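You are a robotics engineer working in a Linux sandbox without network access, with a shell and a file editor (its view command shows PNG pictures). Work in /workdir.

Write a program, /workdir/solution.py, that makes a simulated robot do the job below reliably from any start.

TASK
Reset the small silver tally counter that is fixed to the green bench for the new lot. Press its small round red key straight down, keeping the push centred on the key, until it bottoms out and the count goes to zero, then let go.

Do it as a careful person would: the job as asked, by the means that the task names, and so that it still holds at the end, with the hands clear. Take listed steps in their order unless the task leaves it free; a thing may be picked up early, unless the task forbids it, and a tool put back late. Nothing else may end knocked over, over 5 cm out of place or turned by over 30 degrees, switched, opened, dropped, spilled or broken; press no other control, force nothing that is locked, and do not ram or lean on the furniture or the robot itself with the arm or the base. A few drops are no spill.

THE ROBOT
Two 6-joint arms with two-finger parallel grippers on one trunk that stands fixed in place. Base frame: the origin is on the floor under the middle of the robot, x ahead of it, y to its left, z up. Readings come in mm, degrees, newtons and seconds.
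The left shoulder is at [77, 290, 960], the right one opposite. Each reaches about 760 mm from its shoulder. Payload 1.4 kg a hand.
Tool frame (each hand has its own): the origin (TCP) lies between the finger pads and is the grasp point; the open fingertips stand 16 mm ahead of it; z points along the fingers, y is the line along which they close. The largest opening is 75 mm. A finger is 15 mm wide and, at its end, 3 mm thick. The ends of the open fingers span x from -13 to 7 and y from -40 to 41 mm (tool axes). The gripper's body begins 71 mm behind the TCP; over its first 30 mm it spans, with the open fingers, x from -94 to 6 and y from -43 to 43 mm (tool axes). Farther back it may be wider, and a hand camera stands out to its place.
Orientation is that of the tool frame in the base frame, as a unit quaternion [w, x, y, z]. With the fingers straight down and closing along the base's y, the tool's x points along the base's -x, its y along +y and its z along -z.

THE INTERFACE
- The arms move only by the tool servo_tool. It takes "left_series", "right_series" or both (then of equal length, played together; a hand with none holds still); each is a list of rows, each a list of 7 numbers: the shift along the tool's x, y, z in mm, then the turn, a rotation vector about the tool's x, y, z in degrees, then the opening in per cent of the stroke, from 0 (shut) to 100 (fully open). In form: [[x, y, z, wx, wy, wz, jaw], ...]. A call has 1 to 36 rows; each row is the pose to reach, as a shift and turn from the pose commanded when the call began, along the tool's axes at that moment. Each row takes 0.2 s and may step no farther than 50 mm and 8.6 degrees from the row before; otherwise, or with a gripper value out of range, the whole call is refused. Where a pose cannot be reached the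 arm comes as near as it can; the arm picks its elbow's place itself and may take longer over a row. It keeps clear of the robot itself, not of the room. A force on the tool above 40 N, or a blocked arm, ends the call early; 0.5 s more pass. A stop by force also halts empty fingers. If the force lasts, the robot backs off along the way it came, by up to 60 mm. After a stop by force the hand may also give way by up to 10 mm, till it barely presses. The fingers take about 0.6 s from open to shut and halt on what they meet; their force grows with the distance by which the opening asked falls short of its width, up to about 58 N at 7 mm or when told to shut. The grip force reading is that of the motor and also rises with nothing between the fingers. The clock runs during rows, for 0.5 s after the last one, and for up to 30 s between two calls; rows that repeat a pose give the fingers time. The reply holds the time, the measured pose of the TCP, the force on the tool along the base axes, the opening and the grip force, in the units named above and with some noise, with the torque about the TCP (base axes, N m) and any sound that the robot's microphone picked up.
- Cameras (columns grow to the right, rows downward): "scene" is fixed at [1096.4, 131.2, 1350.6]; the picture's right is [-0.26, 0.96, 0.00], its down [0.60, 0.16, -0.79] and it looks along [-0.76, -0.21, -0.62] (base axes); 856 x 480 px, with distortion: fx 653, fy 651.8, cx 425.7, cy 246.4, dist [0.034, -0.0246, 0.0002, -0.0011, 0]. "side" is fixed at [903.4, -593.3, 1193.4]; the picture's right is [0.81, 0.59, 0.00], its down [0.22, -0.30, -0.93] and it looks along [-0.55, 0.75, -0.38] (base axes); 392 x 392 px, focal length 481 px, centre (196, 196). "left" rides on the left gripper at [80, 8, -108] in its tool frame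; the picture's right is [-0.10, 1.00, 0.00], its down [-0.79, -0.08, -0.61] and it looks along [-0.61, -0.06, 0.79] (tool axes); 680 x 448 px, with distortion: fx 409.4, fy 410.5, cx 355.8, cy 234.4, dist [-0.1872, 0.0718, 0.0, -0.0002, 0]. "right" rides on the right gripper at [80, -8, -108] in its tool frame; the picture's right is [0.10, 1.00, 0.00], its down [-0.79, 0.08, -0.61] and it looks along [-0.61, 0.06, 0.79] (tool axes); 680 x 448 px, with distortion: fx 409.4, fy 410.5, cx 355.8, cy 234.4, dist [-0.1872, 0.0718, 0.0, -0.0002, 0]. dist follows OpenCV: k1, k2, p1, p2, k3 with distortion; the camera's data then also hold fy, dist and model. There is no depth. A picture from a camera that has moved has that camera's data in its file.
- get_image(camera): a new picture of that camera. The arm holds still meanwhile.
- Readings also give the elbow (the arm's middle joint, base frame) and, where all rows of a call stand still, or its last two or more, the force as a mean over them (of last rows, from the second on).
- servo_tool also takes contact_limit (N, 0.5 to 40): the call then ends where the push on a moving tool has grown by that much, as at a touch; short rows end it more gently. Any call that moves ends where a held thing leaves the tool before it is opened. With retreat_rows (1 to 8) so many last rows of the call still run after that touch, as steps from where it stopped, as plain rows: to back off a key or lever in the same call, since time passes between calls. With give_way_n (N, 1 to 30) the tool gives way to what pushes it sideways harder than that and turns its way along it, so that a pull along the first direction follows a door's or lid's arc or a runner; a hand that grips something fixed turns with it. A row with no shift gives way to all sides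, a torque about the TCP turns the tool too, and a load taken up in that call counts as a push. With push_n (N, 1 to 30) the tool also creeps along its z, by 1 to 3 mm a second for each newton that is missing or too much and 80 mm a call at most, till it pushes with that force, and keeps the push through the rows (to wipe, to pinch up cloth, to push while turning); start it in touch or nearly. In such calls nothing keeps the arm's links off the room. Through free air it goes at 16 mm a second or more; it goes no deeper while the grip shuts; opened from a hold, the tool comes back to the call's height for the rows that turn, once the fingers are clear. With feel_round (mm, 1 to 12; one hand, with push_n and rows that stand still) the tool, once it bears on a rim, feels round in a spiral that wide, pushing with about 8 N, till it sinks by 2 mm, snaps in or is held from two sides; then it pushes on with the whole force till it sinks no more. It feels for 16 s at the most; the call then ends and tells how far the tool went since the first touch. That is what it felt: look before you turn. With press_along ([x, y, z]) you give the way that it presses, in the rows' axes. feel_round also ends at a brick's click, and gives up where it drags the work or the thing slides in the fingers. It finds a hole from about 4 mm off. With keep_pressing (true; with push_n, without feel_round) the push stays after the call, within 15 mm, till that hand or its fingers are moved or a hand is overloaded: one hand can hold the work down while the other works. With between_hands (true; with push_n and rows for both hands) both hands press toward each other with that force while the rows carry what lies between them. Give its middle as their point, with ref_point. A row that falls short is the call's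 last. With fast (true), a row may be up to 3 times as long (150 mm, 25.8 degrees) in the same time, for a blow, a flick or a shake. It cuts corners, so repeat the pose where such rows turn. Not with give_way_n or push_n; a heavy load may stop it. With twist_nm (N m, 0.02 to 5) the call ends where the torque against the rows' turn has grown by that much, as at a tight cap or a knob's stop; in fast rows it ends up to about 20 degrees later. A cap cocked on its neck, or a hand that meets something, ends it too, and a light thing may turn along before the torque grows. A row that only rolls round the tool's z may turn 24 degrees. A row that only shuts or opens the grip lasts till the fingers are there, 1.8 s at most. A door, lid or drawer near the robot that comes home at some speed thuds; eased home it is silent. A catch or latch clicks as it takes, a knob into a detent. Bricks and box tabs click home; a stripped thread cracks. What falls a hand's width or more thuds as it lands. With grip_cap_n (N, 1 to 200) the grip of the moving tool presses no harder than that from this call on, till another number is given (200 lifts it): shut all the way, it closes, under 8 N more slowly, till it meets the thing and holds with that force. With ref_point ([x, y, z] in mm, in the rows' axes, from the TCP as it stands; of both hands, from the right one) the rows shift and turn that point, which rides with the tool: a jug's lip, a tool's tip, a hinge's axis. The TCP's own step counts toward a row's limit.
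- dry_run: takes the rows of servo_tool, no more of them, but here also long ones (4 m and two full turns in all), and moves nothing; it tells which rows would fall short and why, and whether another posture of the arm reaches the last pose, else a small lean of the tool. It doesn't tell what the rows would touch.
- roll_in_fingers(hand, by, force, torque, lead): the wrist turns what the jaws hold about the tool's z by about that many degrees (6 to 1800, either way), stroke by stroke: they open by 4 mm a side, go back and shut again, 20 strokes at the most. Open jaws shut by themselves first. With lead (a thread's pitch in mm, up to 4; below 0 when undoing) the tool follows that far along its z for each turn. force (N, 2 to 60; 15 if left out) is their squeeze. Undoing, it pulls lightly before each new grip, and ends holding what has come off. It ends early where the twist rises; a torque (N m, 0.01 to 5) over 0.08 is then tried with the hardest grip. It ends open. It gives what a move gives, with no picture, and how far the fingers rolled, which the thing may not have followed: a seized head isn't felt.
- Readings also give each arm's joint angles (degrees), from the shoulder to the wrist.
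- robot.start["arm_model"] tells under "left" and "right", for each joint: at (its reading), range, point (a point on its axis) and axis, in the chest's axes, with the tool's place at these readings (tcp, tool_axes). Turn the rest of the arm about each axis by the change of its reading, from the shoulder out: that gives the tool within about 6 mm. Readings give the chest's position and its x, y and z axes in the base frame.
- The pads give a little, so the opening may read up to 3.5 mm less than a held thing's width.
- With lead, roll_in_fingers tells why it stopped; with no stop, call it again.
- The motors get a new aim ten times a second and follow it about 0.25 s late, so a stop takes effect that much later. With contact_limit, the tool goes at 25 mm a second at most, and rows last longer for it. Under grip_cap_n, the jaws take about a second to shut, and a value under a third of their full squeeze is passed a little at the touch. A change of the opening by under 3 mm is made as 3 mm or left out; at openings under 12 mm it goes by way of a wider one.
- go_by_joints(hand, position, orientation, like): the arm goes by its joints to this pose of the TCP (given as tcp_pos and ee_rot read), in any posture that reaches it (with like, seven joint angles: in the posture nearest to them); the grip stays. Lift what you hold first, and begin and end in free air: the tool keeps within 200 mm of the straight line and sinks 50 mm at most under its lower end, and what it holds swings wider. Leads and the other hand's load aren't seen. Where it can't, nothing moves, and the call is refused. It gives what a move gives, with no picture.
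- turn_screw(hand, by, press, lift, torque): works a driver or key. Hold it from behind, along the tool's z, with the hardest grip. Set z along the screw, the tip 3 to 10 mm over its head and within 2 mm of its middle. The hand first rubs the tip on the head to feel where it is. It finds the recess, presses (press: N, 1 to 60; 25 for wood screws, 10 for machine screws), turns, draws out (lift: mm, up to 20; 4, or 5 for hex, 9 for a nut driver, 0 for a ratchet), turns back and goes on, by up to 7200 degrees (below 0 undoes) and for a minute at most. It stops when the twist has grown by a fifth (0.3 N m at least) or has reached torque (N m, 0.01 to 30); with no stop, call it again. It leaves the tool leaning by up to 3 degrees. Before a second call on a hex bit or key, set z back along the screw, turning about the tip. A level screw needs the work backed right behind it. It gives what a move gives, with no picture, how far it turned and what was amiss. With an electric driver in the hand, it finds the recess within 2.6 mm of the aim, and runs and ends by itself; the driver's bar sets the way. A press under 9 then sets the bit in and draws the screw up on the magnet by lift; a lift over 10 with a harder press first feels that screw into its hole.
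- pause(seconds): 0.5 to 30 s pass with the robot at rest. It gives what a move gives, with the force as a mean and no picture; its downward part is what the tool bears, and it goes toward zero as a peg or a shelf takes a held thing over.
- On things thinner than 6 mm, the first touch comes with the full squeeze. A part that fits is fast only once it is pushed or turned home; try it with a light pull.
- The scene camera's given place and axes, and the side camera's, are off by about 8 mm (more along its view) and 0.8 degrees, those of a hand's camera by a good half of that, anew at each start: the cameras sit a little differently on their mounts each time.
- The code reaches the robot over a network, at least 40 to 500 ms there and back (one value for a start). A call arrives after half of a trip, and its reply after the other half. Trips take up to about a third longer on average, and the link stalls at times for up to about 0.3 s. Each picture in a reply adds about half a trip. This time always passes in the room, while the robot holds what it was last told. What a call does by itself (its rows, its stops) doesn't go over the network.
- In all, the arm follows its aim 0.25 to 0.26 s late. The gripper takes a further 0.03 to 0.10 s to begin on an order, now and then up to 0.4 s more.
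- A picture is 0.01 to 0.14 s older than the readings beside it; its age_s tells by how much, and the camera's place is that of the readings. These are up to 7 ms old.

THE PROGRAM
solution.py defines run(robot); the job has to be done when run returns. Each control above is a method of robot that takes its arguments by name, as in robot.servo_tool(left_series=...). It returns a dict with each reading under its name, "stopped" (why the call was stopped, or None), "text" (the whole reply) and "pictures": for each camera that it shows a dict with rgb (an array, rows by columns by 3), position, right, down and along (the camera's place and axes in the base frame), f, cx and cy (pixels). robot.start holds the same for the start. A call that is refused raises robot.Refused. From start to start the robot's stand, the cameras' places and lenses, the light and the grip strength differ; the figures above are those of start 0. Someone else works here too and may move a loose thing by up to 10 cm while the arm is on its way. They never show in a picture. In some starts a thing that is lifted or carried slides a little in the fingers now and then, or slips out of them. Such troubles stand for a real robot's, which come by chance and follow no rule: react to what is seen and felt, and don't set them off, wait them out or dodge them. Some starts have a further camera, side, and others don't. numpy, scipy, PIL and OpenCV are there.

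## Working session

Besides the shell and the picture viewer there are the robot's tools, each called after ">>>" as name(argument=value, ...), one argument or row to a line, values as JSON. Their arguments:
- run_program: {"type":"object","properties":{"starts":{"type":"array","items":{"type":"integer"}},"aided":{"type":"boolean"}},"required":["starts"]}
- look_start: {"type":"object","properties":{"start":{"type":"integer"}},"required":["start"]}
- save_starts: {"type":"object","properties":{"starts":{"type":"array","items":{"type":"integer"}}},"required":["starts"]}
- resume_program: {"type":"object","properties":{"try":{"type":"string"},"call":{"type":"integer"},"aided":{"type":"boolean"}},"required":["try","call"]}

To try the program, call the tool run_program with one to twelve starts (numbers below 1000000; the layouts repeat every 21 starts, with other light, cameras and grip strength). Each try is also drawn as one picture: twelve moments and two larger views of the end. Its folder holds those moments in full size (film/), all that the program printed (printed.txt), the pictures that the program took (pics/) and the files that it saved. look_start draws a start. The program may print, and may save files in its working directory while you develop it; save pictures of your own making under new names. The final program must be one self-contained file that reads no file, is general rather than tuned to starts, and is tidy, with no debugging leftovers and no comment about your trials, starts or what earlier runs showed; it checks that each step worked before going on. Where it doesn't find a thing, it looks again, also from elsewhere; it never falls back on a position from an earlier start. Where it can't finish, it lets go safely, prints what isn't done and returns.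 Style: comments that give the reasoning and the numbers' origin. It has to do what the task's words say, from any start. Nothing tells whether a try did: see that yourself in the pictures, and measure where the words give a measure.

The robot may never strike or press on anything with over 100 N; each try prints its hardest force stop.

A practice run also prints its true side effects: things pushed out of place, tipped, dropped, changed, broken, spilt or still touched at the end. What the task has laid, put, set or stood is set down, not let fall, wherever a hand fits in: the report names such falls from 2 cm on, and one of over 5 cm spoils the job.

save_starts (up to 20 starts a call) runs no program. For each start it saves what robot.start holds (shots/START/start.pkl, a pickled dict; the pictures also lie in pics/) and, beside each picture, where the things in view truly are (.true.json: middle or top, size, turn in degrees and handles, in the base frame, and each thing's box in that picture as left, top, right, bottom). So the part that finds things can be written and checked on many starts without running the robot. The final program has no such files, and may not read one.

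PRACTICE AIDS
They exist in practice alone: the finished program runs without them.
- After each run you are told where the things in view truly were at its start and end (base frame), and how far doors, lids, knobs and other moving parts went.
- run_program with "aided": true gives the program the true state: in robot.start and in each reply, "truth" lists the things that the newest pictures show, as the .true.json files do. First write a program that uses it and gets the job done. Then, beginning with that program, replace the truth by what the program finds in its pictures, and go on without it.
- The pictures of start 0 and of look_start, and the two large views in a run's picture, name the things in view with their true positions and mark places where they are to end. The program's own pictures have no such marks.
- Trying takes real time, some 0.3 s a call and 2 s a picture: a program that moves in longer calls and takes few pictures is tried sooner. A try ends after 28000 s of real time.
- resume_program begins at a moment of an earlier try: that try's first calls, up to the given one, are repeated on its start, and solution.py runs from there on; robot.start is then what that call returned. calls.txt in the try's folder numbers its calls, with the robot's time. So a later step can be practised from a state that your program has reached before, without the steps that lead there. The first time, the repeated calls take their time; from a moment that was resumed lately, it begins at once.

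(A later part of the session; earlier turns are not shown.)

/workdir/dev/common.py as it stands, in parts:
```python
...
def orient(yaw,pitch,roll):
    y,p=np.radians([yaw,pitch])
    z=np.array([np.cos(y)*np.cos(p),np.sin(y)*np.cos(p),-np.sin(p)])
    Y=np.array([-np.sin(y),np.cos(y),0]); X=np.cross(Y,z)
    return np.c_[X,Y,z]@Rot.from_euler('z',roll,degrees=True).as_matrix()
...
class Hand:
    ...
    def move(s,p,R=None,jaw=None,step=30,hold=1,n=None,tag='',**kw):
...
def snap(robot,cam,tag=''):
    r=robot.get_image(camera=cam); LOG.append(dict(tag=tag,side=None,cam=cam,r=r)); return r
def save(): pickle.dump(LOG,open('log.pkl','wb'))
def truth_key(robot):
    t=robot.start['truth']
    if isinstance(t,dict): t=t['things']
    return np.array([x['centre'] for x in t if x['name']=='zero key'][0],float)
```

>>> run_program(
  starts=[1],
  aided=true,
)

```text
start 1: the program ran to its end; ended at 19 s after 13 calls; force stops 0; side effects: none; picture: runs/004_start1/film.png
truly, at the start (base frame, mm): zero key middle [737.0, -34.0, 824.0], slid to -0.0 (shut 0.0, open 5.0)
truly, at the end (base frame, mm): zero key middle [737.0, -34.0, 824.0], slid to -0.0 (shut 0.0, open 5.0); count key middle [737.0, -9.0, 824.0], slid to -0.0 (shut 0.0, open 5.0); blue wiping cloth middle [815.0, 180.0, 783.0], its own corners [[751.0, 237.0, 781.0], [750.0, 231.0, 783.0], [753.0, 231.0, 784.0], [756.0, 236.0, 786.0]], 27% lying open; sponge middle [920.0, 50.0, 796.0]; plastic offcut middle [750.0, 331.0, 783.0], turned -87.0 degrees; kitchen scale tare button middle [958.0, 155.0, 799.0], slid to -0.0 (shut 0.0, open 2.0); hand brush middle [770.0, -310.0, 919.0], turned -87.0 degrees; small spray bottle middle [1120.0, 15.0, 892.0], turned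 170.0 degrees; dustpan middle [990.0, -320.0, 912.0], turned -90.0 degrees; kitchen scale middle [1070.0, 230.0, 789.0], turned -90.0 degrees; small spray bottle trigger middle [1150.0, 9.0, 960.0], turned to -0.0 degrees (shut 0.0, open 20.0)
truly, parts that move: zero key slides from 0 (shut) to 5 (open) mm: -0 at the start, -0 to -0 on the way, -0 at the end; count key slides from 0 (shut) to 5 (open) mm: -0 at the start, -0 to -0 on the way, -0 at the end; top drawer slides from 0 (shut) to 380 (open) mm: 0 at the start, 0 to 0 on the way, 0 at the end; middle drawer slides from 0 (shut) to 380 (open) mm: 0 at the start, 0 to 0 on the way, 0 at the end; kitchen scale tare button slides from 0 (shut) to 2 (open) mm: -0 at the start, -0 to -0 on the way, -0 at the end; small spray bottle trigger turns from 0 (shut) to 20 (open) degrees: -0 at the start, -0 to -0 on the way, -0 at the end
[{'name': 'zero key', 'centre': [737.0, -34.0, 824.0], 'moves': 'slides', 'axis': [0.0, 0.0, -1.0], 'now': -0.0, 'shut_open': [0.0, 5.0]}]
look right cmd [627. -54. 978.] err [-2.1 -2.4  2.4] rot [ 0.1  0.1 -0.6] F [-7.8, -3.9, -1.9] q [23.7, 53.9, 0.0, 34.7, 46.5, 92.0, 2.1] None [] [('zero key', -0.0), ('count key', -0.0)]
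t: 3.0
left_tcp_pos: [310.2, 120.0, 980.8]
left_ee_rot: [-0.001, 0.003, 1.0, -0.004]
left_force: [-0.1, 0.0, -0.3]
left_ft_torque: [-0.02, 0.04, 0.0]
left_grip_width: 75.1
left_grasp_force: 0.0
left_joint angles: [31.3, 15.8, 0.0, 86.4, 77.6, 89.5, 31.0]
left_elbow: [139.0, 252.0, 1214.1]
right_tcp_pos: [624.9, -56.4, 980.4]
right_ee_rot: [0.376, -0.167, 0.909, 0.07]
right_force: [-7.8, -3.9, -1.9]
right_ft_torque: [0.04, 0.0, -0.04]
right_grip_width: 75.1
right_grasp_force: 0.0
right_joint angles: [23.7, 53.9, 0.0, 34.7, 46.5, 92.0, 2.1]
right_elbow: [274.0, -206.0, 1116.1]
right joints allow a turn about the tool's z of: [110.0, -120.0]
chest position: [-0.0, 0.2, 960.0]
chest axes: [[1.0, 0.0, 0.0], [0.0, 1.0, 0.0], [0.0, 0.0, 1.0]]
look2 right cmd [677. -44. 948.] err [-2.9  3.   9.6] rot [-0.  -0.5  0.2] F [0.6, 1.1, 1.7] q [23.2, 57.5, 0.0, 39.9, 27.1, 91.4, 0.8] None [] [('zero key', -0.0), ('count key', -0.0)]
shut right cmd [677. -44. 948.] err [-2.2  1.5  5.7] rot [ 0.2 -0.4  0. ] F [-0.1, 0.5, 0.8] q [23.0, 57.6, 0.0, 40.5, 26.5, 91.2, 0.8] None [] [('zero key', -0.0), ('count key', -0.0)]
hover right cmd [722. -39. 898.] err [-3.1  2.   6. ] rot [-0.   0.2 -0.3] F [-9.8, -3.1, 1.1] q [21.9, 73.7, 0.0, 23.6, 23.0, 90.6, 0.5] None [] [('zero key', -0.0), ('count key', -0.0)]
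L1 left cmd [ 480.  170. 1000.] err [ 0.3  0.1 -2.8] rot [0.2 0.7 0.6] F [2.3, -1.9, 0.1] q [20.3, 4.7, 0.0, 106.3, 24.8, 87.1, -47.8] None [] [('zero key', -0.0), ('count key', -0.0)]
L2 left cmd [691.6  74.6 913.1] err [-1.7  2.7  4.6] rot [-0.1  0.1  0.7] F [-6.8, 2.9, 0.3] q [22.9, 49.9, 0.0, 77.0, -8.8, 88.7, -90.4] None [] [('zero key', -0.0), ('count key', -0.0)]
hover2 right cmd [732. -36. 868.] err [-6.3  0.6 12.9] rot [ 0.2 -0.2 -0.1] F [-4.1, -1.4, 1.3] q [21.7, 79.1, 0.0, 18.1, 22.6, 90.3, 0.3] None [] [('zero key', -0.0), ('count key', -0.0)]
roll right cmd [732. -36. 868.] err [-2.9  1.5 16.3] rot [ 0.1 -1.   0.1] F [-2.4, 0.4, 2.0] q [18.7, 80.4, 0.0, 16.4, 24.3, 87.8, 43.3] None [] [('zero key', -0.0), ('count key', -0.0)]
```

```bash
cd /workdir; ls -R runs/004_start1; cat runs/004_start1/calls.txt
```

```text
runs/004_start1:
calls.txt
film
film.png
log.pkl
pics
printed.txt
solution.py

runs/004_start1/film:
00_0s.png
01_0s.png
02_6s.png
03_6s.png
04_12s.png
05_12s.png
06_14s.png
07_14s.png
08_19s.png
09_19s.png
10_19s.png
11_19s.png

runs/004_start1/pics:
000_left.json
000_left.png
000_right.json
000_right.png
000_scene.json
000_scene.png
000_side.json
000_side.png
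009_scene.json
009_scene.png
010_side.json
010_side.png
012_left.json
012_left.png
014_left.json
014_left.png
015_scene.json
015_scene.png
1 3.0 s servo_tool
2 4.3 s servo_tool
3 6.4 s servo_tool
4 7.9 s servo_tool
5 11.5 s servo_tool
6 14.2 s servo_tool
7 14.3 s get_image
8 14.6 s get_image
9 15.7 s servo_tool
10 15.8 s get_image
11 18.4 s servo_tool
12 18.5 s get_image
13 18.8 s get_image
```

View /workdir/runs/004_start1/film.png

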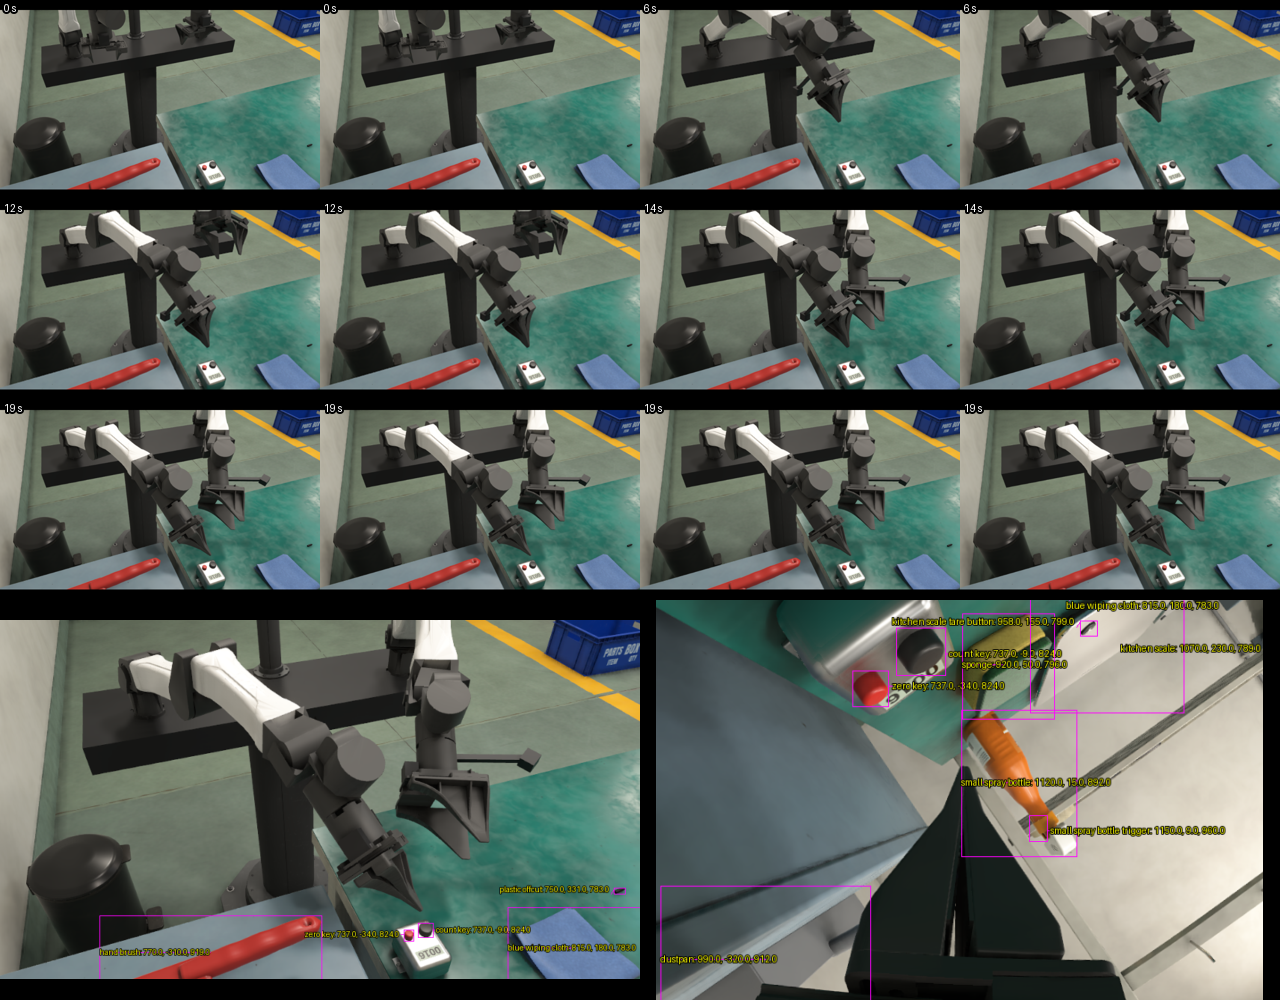

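View /workdir/runs/004_start1/pics/012_left.png

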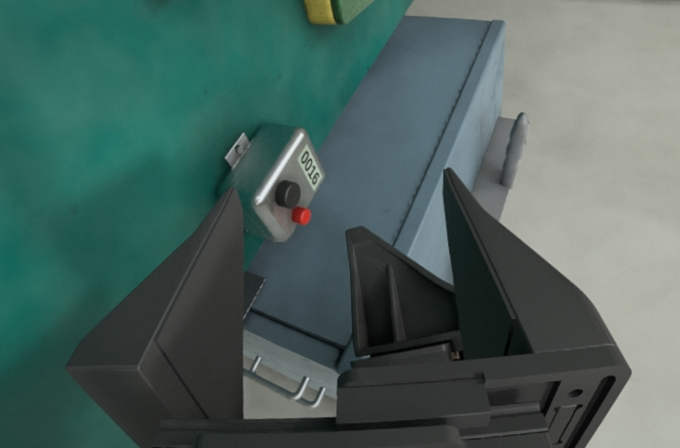

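View /workdir/runs/004_start1/pics/014_left.png

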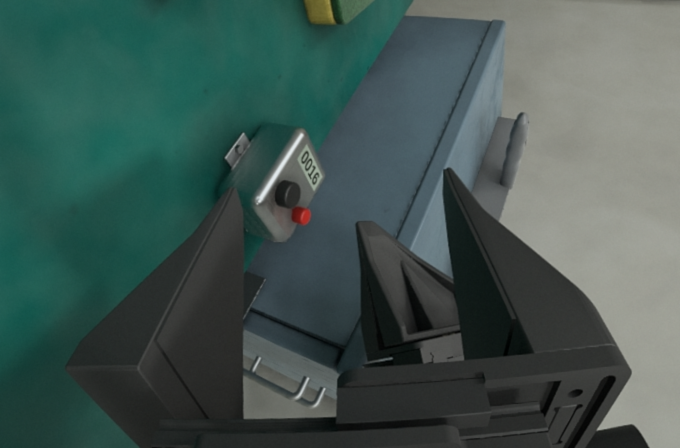

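View /workdir/runs/004_start1/pics/009_scene.png

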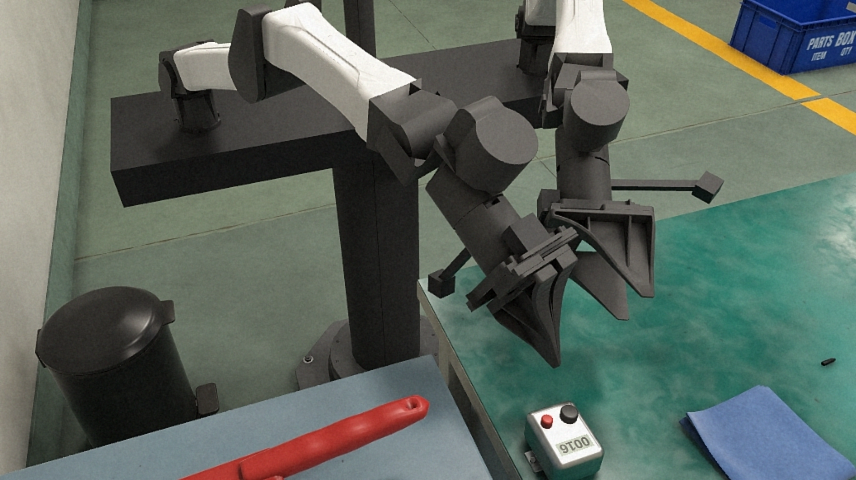

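```bash
cd /workdir; cat dev/common.py > solution.py; cat >> solution.py <<'E'
def run(robot):
    key=truth_key(robot)+[0,0,4]
    R=Hand(robot,'right'); L=Hand(robot,'left')
    yaw=np.degrees(np.arctan2(key[1]+300,key[0]-60))
    R.move(key+[-110,-20,150],orient(yaw,45,0),100,tag='look'); snap(robot,'right','look')
    R.move(key+[-60,-10,100],orient(yaw,35,45),100,tag='look2'); snap(robot,'right','look2')
    R.move(key+[-60,-10,100],orient(yaw,35,45),0,hold=4,tag='shut'); snap(robot,'right','shut')
    RL=orient(-25,25,90); al=RL@np.array([-.61,-.06,.79])
    L.move([480,170,1000],orient(-25,45,45),100,tag='L1')
    L.move(key+[0,0,20]-al*90,RL,100,tag='L2')
    p=key+[-12,-4,50]
    R.move(p,orient(yaw,28,45),0,tag='hover')
    for k in range(4):
        R.move(p,hold=3,tag='wait')
    snap(robot,'left');snap(robot,'right')
    for ax in (2,0,1):
        for d in [-2]*6+[2]*12+[-2]*6:
            p=p.copy();p[ax]+=d
            R.move(p,hold=0,tag='ax%d %+d'%(ax,d))
    snap(robot,'left');snap(robot,'right')
    save()
E
```

```text
(no output)
```

>>> run_program(
  starts=[1],
  aided=true,
)

```text
start 1: the program ran to its end; ended at 86 s after 89 calls; force stops 0; side effects: none; picture: runs/005_start1/film.png
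truly, at the start (base frame, mm): zero key middle [737.0, -34.0, 824.0], slid to -0.0 (shut 0.0, open 5.0)
truly, at the end (base frame, mm): zero key middle [737.0, -34.0, 824.0], slid to -0.0 (shut 0.0, open 5.0); count key middle [737.0, -9.0, 824.0], slid to -0.0 (shut 0.0, open 5.0); blue wiping cloth middle [815.0, 180.0, 783.0], its own corners [[751.0, 237.0, 781.0], [750.0, 231.0, 783.0], [753.0, 231.0, 784.0], [756.0, 236.0, 786.0]], 27% lying open; sponge middle [920.0, 50.0, 796.0]; kitchen scale tare button middle [958.0, 155.0, 799.0], slid to -0.0 (shut 0.0, open 2.0); plastic offcut middle [750.0, 331.0, 783.0], turned -87.0 degrees; hand brush middle [770.0, -310.0, 919.0], turned -87.0 degrees; small spray bottle middle [1120.0, 15.0, 892.0], turned 170.0 degrees; kitchen scale middle [1070.0, 230.0, 789.0], turned -90.0 degrees; dustpan middle [990.0, -320.0, 912.0], turned -90.0 degrees; small spray bottle trigger middle [1150.0, 9.0, 960.0], turned to -0.0 degrees (shut 0.0, open 20.0)
truly, parts that move: zero key slides from 0 (shut) to 5 (open) mm: -0 at the start, -0 to -0 on the way, -0 at the end; count key slides from 0 (shut) to 5 (open) mm: -0 at the start, -0 to -0 on the way, -0 at the end; top drawer slides from 0 (shut) to 380 (open) mm: 0 at the start, 0 to 0 on the way, 0 at the end; kitchen scale tare button slides from 0 (shut) to 2 (open) mm: -0 at the start, -0 to -0 on the way, -0 at the end; middle drawer slides from 0 (shut) to 380 (open) mm: 0 at the start, 0 to 0 on the way, 0 at the end; small spray bottle trigger turns from 0 (shut) to 20 (open) degrees: -0 at the start, -0 to -0 on the way, -0 at the end
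] None [] [('zero key', -0.0), ('count key', -0.0)]
ax1 +2 right cmd [725. -38. 878.] err [-1.5 -3.  -6.4] rot [-0.2  0.4  0.3] F [-9.0, -2.6, -1.2] q [18.2, 69.7, 0.0, 42.6, 6.2, 87.0, 43.3] None [] [('zero key', -0.0), ('count key', -0.0)]
ax1 +2 right cmd [725. -36. 878.] err [-0.1 -2.8 -0.7] rot [-0.  -0.1  0.2] F [-6.4, -2.8, -0.8] q [18.4, 69.8, 0.0, 41.7, 6.6, 87.1, 43.3] None [] [('zero key', -0.0), ('count key', -0.0)]
ax1 +2 right cmd [725. -34. 878.] err [-0.6 -2.1  0.7] rot [-0.1 -0.1  0.3] F [-6.6, -2.4, -0.4] q [18.6, 69.8, 0.0, 41.4, 6.8, 87.3, 43.4] None [] [('zero key', -0.0), ('count key', -0.0)]
ax1 +2 right cmd [725. -32. 878.] err [-1.  -1.8  2.8] rot [-0.1 -0.2  0.3] F [-7.0, -2.3, 0.8] q [18.8, 69.8, 0.0, 41.0, 7.1, 87.5, 43.5] None [] [('zero key', -0.0), ('count key', -0.0)]
ax1 +2 right cmd [725. -30. 878.] err [ 0.5 -1.3  7.2] rot [ 0.1 -0.7  0.3] F [-15.7, -6.8, 1.3] q [19.0, 70.2, 0.0, 39.5, 7.6, 87.7, 43.6] None [] [('zero key', -0.0), ('count key', -0.0)]
ax1 +2 right cmd [725. -28. 878.] err [ 0.  -0.6  7.4] rot [ 0.1 -0.7  0.3] F [-7.9, -2.9, 0.9] q [19.3, 70.3, 0.0, 39.4, 7.7, 87.8, 43.7] None [] [('zero key', -0.0), ('count key', -0.0)]
ax1 +2 right cmd [725. -26. 878.] err [ 0.2 -0.5  7.3] rot [ 0.1 -0.7  0.3] F [-9.4, -3.9, -0.4] q [19.5, 70.8, 0.0, 38.4, 8.1, 88.0, 43.8] None [] [('zero key', -0.0), ('count key', -0.0)]
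ax1 -2 right cmd [725. -28. 878.] err [0.4 0.8 7.4] rot [ 0.1 -0.7  0.3] F [-7.8, -3.0, 0.8] q [19.4, 70.8, 0.0, 38.4, 8.1, 87.9, 43.8] None [] [('zero key', -0.0), ('count key', -0.0)]
ax1 -2 right cmd [725. -30. 878.] err [0.7 1.9 7.5] rot [ 0.1 -0.7  0.3] F [-2.2, -1.0, 1.5] q [19.3, 70.7, 0.0, 38.5, 8.1, 87.9, 43.8] None [] [('zero key', -0.0), ('count key', -0.0)]
ax1 -2 right cmd [725. -32. 878.] err [0.7 2.4 6.1] rot [ 0.1 -0.7  0.2] F [2.3, 0.9, 0.2] q [19.2, 70.7, 0.0, 38.8, 8.0, 87.9, 43.8] None [] [('zero key', -0.0), ('count key', -0.0)]
ax1 -2 right cmd [725. -34. 878.] err [-1.3  2.8 -1.4] rot [-0.2  0.3  0.1] F [-5.1, -1.2, 0.8] q [19.1, 70.7, 0.0, 39.9, 7.7, 87.9, 43.7] None [] [('zero key', -0.0), ('count key', -0.0)]
ax1 -2 right cmd [725. -36. 878.] err [-1.3  3.8 -2.7] rot [-0.2  0.3  0.1] F [0.6, 0.8, 1.1] q [19.0, 70.6, 0.0, 40.1, 7.5, 87.8, 43.7] None [] [('zero key', -0.0), ('count key', -0.0)]
ax1 -2 right cmd [725. -38. 878.] err [-0.5  2.8 -3.5] rot [-0.2  0.3 -0.1] F [5.3, 2.5, -0.2] q [18.8, 70.6, 0.0, 40.4, 7.4, 87.7, 43.7] None [] [('zero key', -0.0), ('count key', -0.0)]
```

```bash
cd /workdir; cut -c1-190 runs/005_start1/printed.txt | sed 's/None.*//; s/right cmd//'; ls runs/005_start1/pics/*.png
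```

```text
look  [627. -54. 978.] err [-2.1 -2.4  2.4] rot [ 0.1  0.1 -0.6] F [-7.8, -3.9, -1.9] q [23.7, 53.9, 0.0, 34.7, 46.5, 92.0, 2.1] 
look2  [677. -44. 928.] err [-1.4  2.   7.5] rot [-0.2 -0.6  0.4] F [2.1, 1.1, 1.4] q [19.8, 54.8, 0.0, 52.4, 17.4, 88.6, 43.5] 
shut  [677. -44. 928.] err [-1.1  2.3  6.9] rot [-0.  -0.7  0.3] F [-0.8, 0.1, 1.7] q [19.8, 54.8, 0.0, 52.5, 17.1, 88.6, 43.7] 
L1 left cmd [ 480.  170. 1000.] err [-0.6 -1.  -4. ] rot [0.3 0.6 0.8] F [3.8, -1.4, 1.5] q [20.6, 4.6, 0.0, 106.7, 24.4, 87.5, -47.6] 
L2 left cmd [703.9  42.  882.9] err [-3.4  2.4  2.2] rot [-0.2  0.1  0.5] F [-5.8, 2.6, 1.5] q [25.6, 58.4, 0.0, 71.6, -15.0, 91.0, -89.3] 
hover  [725. -38. 878.] err [-1.6  4.1 11.1] rot [ 0.6 -0.4  0.7] F [1.4, 1.0, 0.7] q [18.7, 68.8, 0.0, 41.4, 7.2, 86.7, 43.7] 
wait  [725. -38. 878.] err [-1.5  3.8 10.7] rot [ 0.5 -0.5  0.6] F [-4.4, -0.3, 1.5] q [18.7, 68.8, 0.0, 41.4, 7.2, 86.8, 43.7] 
wait  [725. -38. 878.] err [-1.5  3.8 10.7] rot [ 0.5 -0.5  0.6] F [-3.1, -1.8, 2.0] q [18.7, 68.8, 0.0, 41.4, 7.2, 86.8, 43.7] 
wait  [725. -38. 878.] err [-1.5  3.8 10.7] rot [ 0.5 -0.5  0.6] F [-4.7, -0.6, 1.5] q [18.7, 68.8, 0.0, 41.4, 7.2, 86.8, 43.7] 
wait  [725. -38. 878.] err [-1.5  3.8 10.7] rot [ 0.5 -0.5  0.6] F [-3.1, -1.1, 1.9] q [18.7, 68.8, 0.0, 41.4, 7.2, 86.8, 43.7] 
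ax2 -2  [725. -38. 876.] err [-0.6  3.9 11.7] rot [ 0.6 -0.6  0.6] F [-1.9, -0.4, 1.6] q [18.7, 69.0, 0.0, 41.4, 6.7, 86.8, 43.7] 
ax2 -2  [725. -38. 874.] err [-0.8  3.6 10.1] rot [ 0.6 -0.6  0.6] F [-12.6, -4.1, 1.5] q [18.6, 69.2, 0.0, 41.8, 6.3, 86.8, 43.6] 
ax2 -2  [725. -38. 872.] err [-0.7  3.5  8.5] rot [ 0.5 -0.3  0.5] F [2.7, 0.4, 0.5] q [18.6, 69.6, 0.0, 41.6, 6.2, 86.9, 43.7] 
ax2 -2  [725. -38. 870.] err [-0.8  3.4  9.8] rot [ 0.4 -0.3  0.6] F [-7.1, -3.0, 0.8] q [18.6, 69.7, 0.0, 41.6, 6.3, 86.9, 43.7] 
ax2 -2  [725. -38. 868.] err [-0.6  3.  11.9] rot [ 0.5 -0.3  0.5] F [-2.4, 0.2, 2.1] q [18.6, 69.7, 0.0, 41.6, 6.2, 86.9, 43.6] 
ax2 -2  [725. -38. 866.] err [-0.5  3.  13.8] rot [ 0.5 -0.3  0.5] F [-0.7, -1.4, 2.4] q [18.6, 69.7, 0.0, 41.7, 6.1, 86.9, 43.6] 
ax2 +2  [725. -38. 868.] err [-0.5  3.  11.9] rot [ 0.5 -0.3  0.5] F [-1.4, -0.5, 1.4] q [18.6, 69.7, 0.0, 41.6, 6.2, 86.9, 43.6] 
ax2 +2  [725. -38. 870.] err [-0.9  3.   7.9] rot [ 0.4 -0.3  0.5] F [-6.3, -1.9, 2.1] q [18.6, 69.7, 0.0, 42.0, 6.0, 86.9, 43.6] 
ax2 +2  [725. -38. 872.] err [-0.9  3.2  6.2] rot [ 0.4 -0.3  0.5] F [-8.0, -2.7, 0.7] q [18.6, 69.7, 0.0, 41.9, 6.0, 86.9, 43.7] 
ax2 +2  [725. -38. 874.] err [-0.8  3.   4.4] rot [ 0.4 -0.3  0.5] F [-3.5, -1.1, 0.1] q [18.6, 69.7, 0.0, 41.9, 6.0, 86.9, 43.6] 
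ax2 +2  [725. -38. 876.] err [-1.1  2.8  2. ] rot [ 0.4 -0.2  0.5] F [-3.6, -1.0, -0.8] q [18.6, 69.7, 0.0, 41.9, 6.2, 86.9, 43.6] 
ax2 +2  [725. -38. 878.] err [-1.4  2.8  0.1] rot [ 0.2 -0.1  0.5] F [-7.1, -1.8, 0.2] q [18.6, 69.7, 0.0, 41.7, 6.5, 87.0, 43.6] 
ax2 +2  [725. -38. 880.] err [-1.7  2.9 -1.9] rot [0.2 0.  0.5] F [-5.1, -3.0, -1.5] q [18.6, 69.7, 0.0, 41.7, 6.6, 87.0, 43.6] 
ax2 +2  [725. -38. 882.] err [-2.1  2.8 -4.6] rot [0.2 0.2 0.5] F [-4.2, -2.3, -0.4] q [18.6, 69.7, 0.0, 41.7, 6.8, 87.0, 43.6] 
ax2 +2  [725. -38. 884.] err [-1.8  2.4 -5.6] rot [0.1 0.4 0.4] F [-5.2, -1.8, -0.9] q [18.6, 69.7, 0.0, 41.4, 7.2, 86.9, 43.6] 
ax2 +2  [725. -38. 886.] err [-2.3  2.6 -5.5] rot [0.1 0.5 0.5] F [-0.3, -0.4, -0.5] q [18.6, 69.7, 0.0, 40.9, 7.9, 87.0, 43.6] 
ax2 +2  [725. -38. 888.] err [-1.9  2.7 -5.3] rot [0.1 0.4 0.4] F [-4.7, -0.9, -2.2] q [18.6, 69.7, 0.0, 40.3, 8.3, 87.0, 43.6] 
ax2 +2  [725. -38. 890.] err [-2.   2.5 -7.3] rot [0.1 0.4 0.4] F [1.0, 0.1, -1.4] q [18.6, 69.7, 0.0, 40.4, 8.3, 87.0, 43.6] 
ax2 -2  [725. -38. 888.] err [-2.   2.8 -5.4] rot [0.1 0.4 0.4] F [-1.6, 0.4, -0.1] q [18.6, 69.7, 0.0, 40.4, 8.3, 87.0, 43.7] 
ax2 -2  [725. -38. 886.] err [-2.   2.5 -3.6] rot [0.1 0.4 0.4] F [-2.0, 0.5, 0.4] q [18.6, 69.7, 0.0, 40.4, 8.3, 87.0, 43.6] 
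ax2 -2  [725. -38. 884.] err [-2.   2.7 -1.6] rot [0.1 0.4 0.4] F [1.8, 0.9, 0.1] q [18.6, 69.7, 0.0, 40.4, 8.3, 87.0, 43.7] 
ax2 -2  [725. -38. 882.] err [-1.9  2.5 -1.4] rot [0.1 0.4 0.4] F [-3.1, -1.3, 1.0] q [18.6, 69.7, 0.0, 40.8, 7.9, 87.0, 43.6] 
ax2 -2  [725. -38. 880.] err [-1.2  2.3  1.6] rot [0.1 0.2 0.4] F [-0.9, 0.5, 1.9] q [18.6, 69.7, 0.0, 40.8, 7.7, 87.0, 43.6] 
ax2 -2  [725. -38. 878.] err [-1.3  2.7  3.5] rot [0.2 0.2 0.4] F [-1.0, -1.0, 0.3] q [18.6, 69.7, 0.0, 40.8, 7.7, 87.0, 43.7] 
ax0 -2  [723. -38. 878.] err [-1.7  1.8 -5.5] rot [0.  0.6 0.5] F [5.8, 1.7, 0.1] q [18.6, 69.5, 0.0, 42.9, 6.3, 87.0, 43.6] 
ax0 -2  [721. -38. 878.] err [ -1.5   1.5 -10.1] rot [-0.2  1.   0.4] F [13.3, 4.1, -1.5] q [18.7, 69.4, 0.0, 43.8, 5.8, 87.1, 43.7] 
ax0 -2  [719. -38. 878.] err [ -1.4   1.3 -12.1] rot [-0.2  1.3  0.4] F [8.7, 2.4, -1.3] q [18.7, 68.9, 0.0, 45.0, 5.4, 87.1, 43.7] 
ax0 -2  [717. -38. 878.] err [ -1.4   1.  -11.6] rot [-0.2  1.3  0.4] F [8.6, 2.4, -0.2] q [18.7, 68.1, 0.0, 46.5, 4.6, 87.1, 43.7] 
ax0 -2  [715. -38. 878.] err [ -1.7   0.  -12.4] rot [-0.2  1.3  0.4] F [14.1, 4.6, -1.9] q [18.8, 67.2, 0.0, 48.5, 3.6, 87.3, 43.7] 
ax0 -2  [713. -38. 878.] err [ -1.3   0.2 -12.8] rot [-0.3  1.3  0.3] F [8.3, 3.2, -1.7] q [18.8, 66.7, 0.0, 49.4, 3.2, 87.3, 43.7] 
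ax0 +2  [715. -38. 878.] err [ -3.2  -0.1 -13. ] rot [-0.3  1.3  0.3] F [2.5, 1.8, -2.5] q [18.8, 66.8, 0.0, 49.4, 3.2, 87.3, 43.7] 
ax0 +2  [717. -38. 878.] err [-2.3 -0.1 -6.3] rot [-0.1  0.8  0.2] F [-4.9, -1.0, -1.5] q [18.7, 66.9, 0.0, 48.2, 3.7, 87.3, 43.7] 
ax0 +2  [719. -38. 878.] err [-1.2  1.1  1.8] rot [ 0.2 -0.1  0.3] F [-8.1, -2.5, -0.6] q [18.7, 66.9, 0.0, 46.9, 4.1, 87.2, 43.7] 
ax0 +2  [721. -38. 878.] err [-0.7  1.8  6.6] rot [ 0.3 -0.5  0.3] F [-16.6, -5.9, -0.1] q [18.7, 67.3, 0.0, 45.3, 4.7, 87.3, 43.7] 
ax0 +2  [723. -38. 878.] err [-0.5  1.5  6.6] rot [ 0.3 -0.7  0.2] F [-9.9, -2.9, 0.6] q [18.6, 68.2, 0.0, 43.7, 5.5, 87.2, 43.6] 
ax0 +2  [725. -38. 878.] err [-0.7  2.2  7.7] rot [ 0.3 -0.7  0.2] F [-10.4, -3.4, 1.1] q [18.6, 68.8, 0.0, 42.2, 6.3, 87.2, 43.6] 
ax0 +2  [727. -38. 878.] err [-1.1  2.5  7. ] rot [ 0.2 -0.5  0.4] F [-10.5, -4.0, 1.1] q [18.6, 69.8, 0.0, 40.1, 7.6, 87.2, 43.6] 
ax0 +2  [729. -38. 878.] err [-2.1  3.   6.3] rot [ 0.2 -0.2  0.3] F [-9.0, -2.7, 1.1] q [18.6, 70.6, 0.0, 38.5, 8.6, 87.2, 43.6] 
ax0 +2  [731. -38. 878.] err [-3.   3.1  5.3] rot [0.2 0.1 0.4] F [-9.7, -3.9, 0.8] q [18.5, 71.6, 0.0, 36.7, 9.7, 87.0, 43.6] 
ax0 +2  [733. -38. 878.] err [-3.7  3.3  4.6] rot [0.2 0.2 0.5] F [-8.8, -2.6, 1.4] q [18.5, 72.8, 0.0, 34.3, 11.1, 86.9, 43.5] 
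ax0 +2  [735. -38. 878.] err [-3.5  3.5  4. ] rot [-0.1  0.4  0.5] F [-10.0, -3.5, 1.1] q [18.4, 74.6, 0.0, 30.7, 13.2, 86.7, 43.4] 
ax0 +2  [737. -38. 878.] err [-4.4  3.1  3.7] rot [-0.   0.4  0.7] F [-8.8, -1.6, 1.2] q [18.3, 75.5, 0.0, 28.8, 14.2, 86.6, 43.3] 
ax0 -2  [735. -38. 878.] err [-2.1  3.4  2.2] rot [-0.   0.3  0.6] F [4.5, 1.2, 1.5] q [18.4, 75.3, 0.0, 29.7, 13.3, 86.7, 43.3] 
ax0 -2  [733. -38. 878.] err [ -3.2   2.2 -11.6] rot [-0.3  1.2  0.6] F [6.4, 2.5, -1.3] q [18.4, 75.0, 0.0, 32.8, 11.5, 86.7, 43.3] 
ax0 -2  [731. -38. 878.] err [ -2.6   1.7 -12.5] rot [-0.3  1.2  0.6] F [8.5, 2.6, -1.1] q [18.4, 74.1, 0.0, 34.7, 10.5, 86.8, 43.3] 
ax0 -2  [729. -38. 878.] err [ -2.7   1.2 -12.3] rot [-0.3  1.2  0.6] F [9.1, 3.0, -1.5] q [18.4, 72.9, 0.0, 37.2, 9.3, 86.9, 43.3] 
ax0 -2  [727. -38. 878.] err [ -2.3   1.2 -12.3] rot [-0.5  1.1  0.5] F [9.4, 3.0, -0.4] q [18.5, 72.1, 0.0, 38.7, 8.6, 87.0, 43.3] 
ax0 -2  [725. -38. 878.] err [ -2.3   0.4 -12.4] rot [-0.5  1.1  0.5] F [9.8, 3.1, -0.3] q [18.5, 71.1, 0.0, 40.7, 7.5, 87.0, 43.3] 
ax1 -2  [725. -40. 878.] err [ -2.3   1.6 -13.2] rot [-0.5  1.1  0.5] F [7.1, 2.5, -1.4] q [18.4, 70.9, 0.0, 41.3, 7.1, 86.9, 43.3] 
ax1 -2  [725. -42. 878.] err [ -2.6   2.4 -13.3] rot [-0.5  1.2  0.4] F [10.0, 3.8, -0.2] q [18.3, 70.7, 0.0, 41.7, 6.9, 86.9, 43.3] 
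ax1 -2  [725. -44. 878.] err [ -2.9   2.6 -13.2] rot [-0.4  1.3  0.3] F [11.3, 4.1, -1.0] q [18.2, 70.3, 0.0, 42.4, 6.6, 86.9, 43.3] 
ax1 -2  [725. -46. 878.] err [ -2.2   2.9 -12.8] rot [-0.5  1.2  0.1] F [7.1, 2.1, -1.7] q [18.0, 70.2, 0.0, 42.7, 6.5, 86.8, 43.3] 
ax1 -2  [725. -48. 878.] err [ -1.8   2.1 -12.7] rot [-0.5  1.2 -0.2] F [10.2, 3.0, -1.8] q [17.8, 69.9, 0.0, 43.1, 6.3, 86.8, 43.3] 
ax1 -2  [725. -50. 878.] err [ -1.4   1.7 -11.8] rot [-0.3  1.  -0.1] F [11.5, 3.5, -2.0] q [17.6, 69.6, 0.0, 43.7, 5.9, 86.7, 43.2] 
ax1 +2  [725. -48. 878.] err [ -1.8   0.4 -12.7] rot [-0.4  1.1 -0.1] F [-2.4, -0.9, -0.8] q [17.6, 69.7, 0.0, 43.7, 6.0, 86.8, 43.2] 
ax1 +2  [725. -46. 878.] err [ -2.1  -0.6 -12.3] rot [-0.5  1.  -0. ] F [-4.7, -1.8, -1.4] q [17.7, 69.7, 0.0, 43.6, 6.0, 86.8, 43.2] 
ax1 +2  [725. -44. 878.] err [ -2.3  -1.4 -12.2] rot [-0.5  1.  -0. ] F [-1.5, -1.5, -2.0] q [17.8, 69.7, 0.0, 43.6, 6.0, 86.8, 43.3] 
ax1 +2  [725. -42. 878.] err [-1.5 -2.5 -9.5] rot [-0.3  0.8  0.1] F [-2.9, -1.9, -1.1] q [17.9, 69.7, 0.0, 43.1, 6.1, 86.8, 43.3] 
ax1 +2  [725. -40. 878.] err [-1.1 -2.9 -6.9] rot [-0.2  0.6  0.1] F [-5.6, -2.6, -0.3] q [18.0, 69.7, 0.0, 42.7, 6.1, 86.9, 43.3] 
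ax1 +2  [725. -38. 878.] err [-1.5 -3.  -6.4] rot [-0.2  0.4  0.3] F [-9.0, -2.6, -1.2] q [18.2, 69.7, 0.0, 42.6, 6.2, 87.0, 43.3] 
ax1 +2  [725. -36. 878.] err [-0.1 -2.8 -0.7] rot [-0.  -0.1  0.2] F [-6.4, -2.8, -0.8] q [18.4, 69.8, 0.0, 41.7, 6.6, 87.1, 43.3] 
ax1 +2  [725. -34. 878.] err [-0.6 -2.1  0.7] rot [-0.1 -0.1  0.3] F [-6.6, -2.4, -0.4] q [18.6, 69.8, 0.0, 41.4, 6.8, 87.3, 43.4] 
ax1 +2  [725. -32. 878.] err [-1.  -1.8  2.8] rot [-0.1 -0.2  0.3] F [-7.0, -2.3, 0.8] q [18.8, 69.8, 0.0, 41.0, 7.1, 87.5, 43.5] 
ax1 +2  [725. -30. 878.] err [ 0.5 -1.3  7.2] rot [ 0.1 -0.7  0.3] F [-15.7, -6.8, 1.3] q [19.0, 70.2, 0.0, 39.5, 7.6, 87.7, 43.6] 
ax1 +2  [725. -28. 878.] err [ 0.  -0.6  7.4] rot [ 0.1 -0.7  0.3] F [-7.9, -2.9, 0.9] q [19.3, 70.3, 0.0, 39.4, 7.7, 87.8, 43.7] 
ax1 +2  [725. -26. 878.] err [ 0.2 -0.5  7.3] rot [ 0.1 -0.7  0.3] F [-9.4, -3.9, -0.4] q [19.5, 70.8, 0.0, 38.4, 8.1, 88.0, 43.8] 
ax1 -2  [725. -28. 878.] err [0.4 0.8 7.4] rot [ 0.1 -0.7  0.3] F [-7.8, -3.0, 0.8] q [19.4, 70.8, 0.0, 38.4, 8.1, 87.9, 43.8] 
ax1 -2  [725. -30. 878.] err [0.7 1.9 7.5] rot [ 0.1 -0.7  0.3] F [-2.2, -1.0, 1.5] q [19.3, 70.7, 0.0, 38.5, 8.1, 87.9, 43.8] 
ax1 -2  [725. -32. 878.] err [0.7 2.4 6.1] rot [ 0.1 -0.7  0.2] F [2.3, 0.9, 0.2] q [19.2, 70.7, 0.0, 38.8, 8.0, 87.9, 43.8] 
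ax1 -2  [725. -34. 878.] err [-1.3  2.8 -1.4] rot [-0.2  0.3  0.1] F [-5.1, -1.2, 0.8] q [19.1, 70.7, 0.0, 39.9, 7.7, 87.9, 43.7] 
ax1 -2  [725. -36. 878.] err [-1.3  3.8 -2.7] rot [-0.2  0.3  0.1] F [0.6, 0.8, 1.1] q [19.0, 70.6, 0.0, 40.1, 7.5, 87.8, 43.7] 
ax1 -2  [725. -38. 878.] err [-0.5  2.8 -3.5] rot [-0.2  0.3 -0.1] F [5.3, 2.5, -0.2] q [18.8, 70.6, 0.0, 40.4, 7.4, 87.7, 43.7] 
runs/005_start1/pics/000_left.png
runs/005_start1/pics/000_right.png
runs/005_start1/pics/000_scene.png
runs/005_start1/pics/000_side.png
runs/005_start1/pics/002_right.png
runs/005_start1/pics/005_right.png
runs/005_start1/pics/007_right.png
runs/005_start1/pics/017_left.png
runs/005_start1/pics/018_right.png
runs/005_start1/pics/103_left.png
runs/005_start1/pics/104_right.png
```

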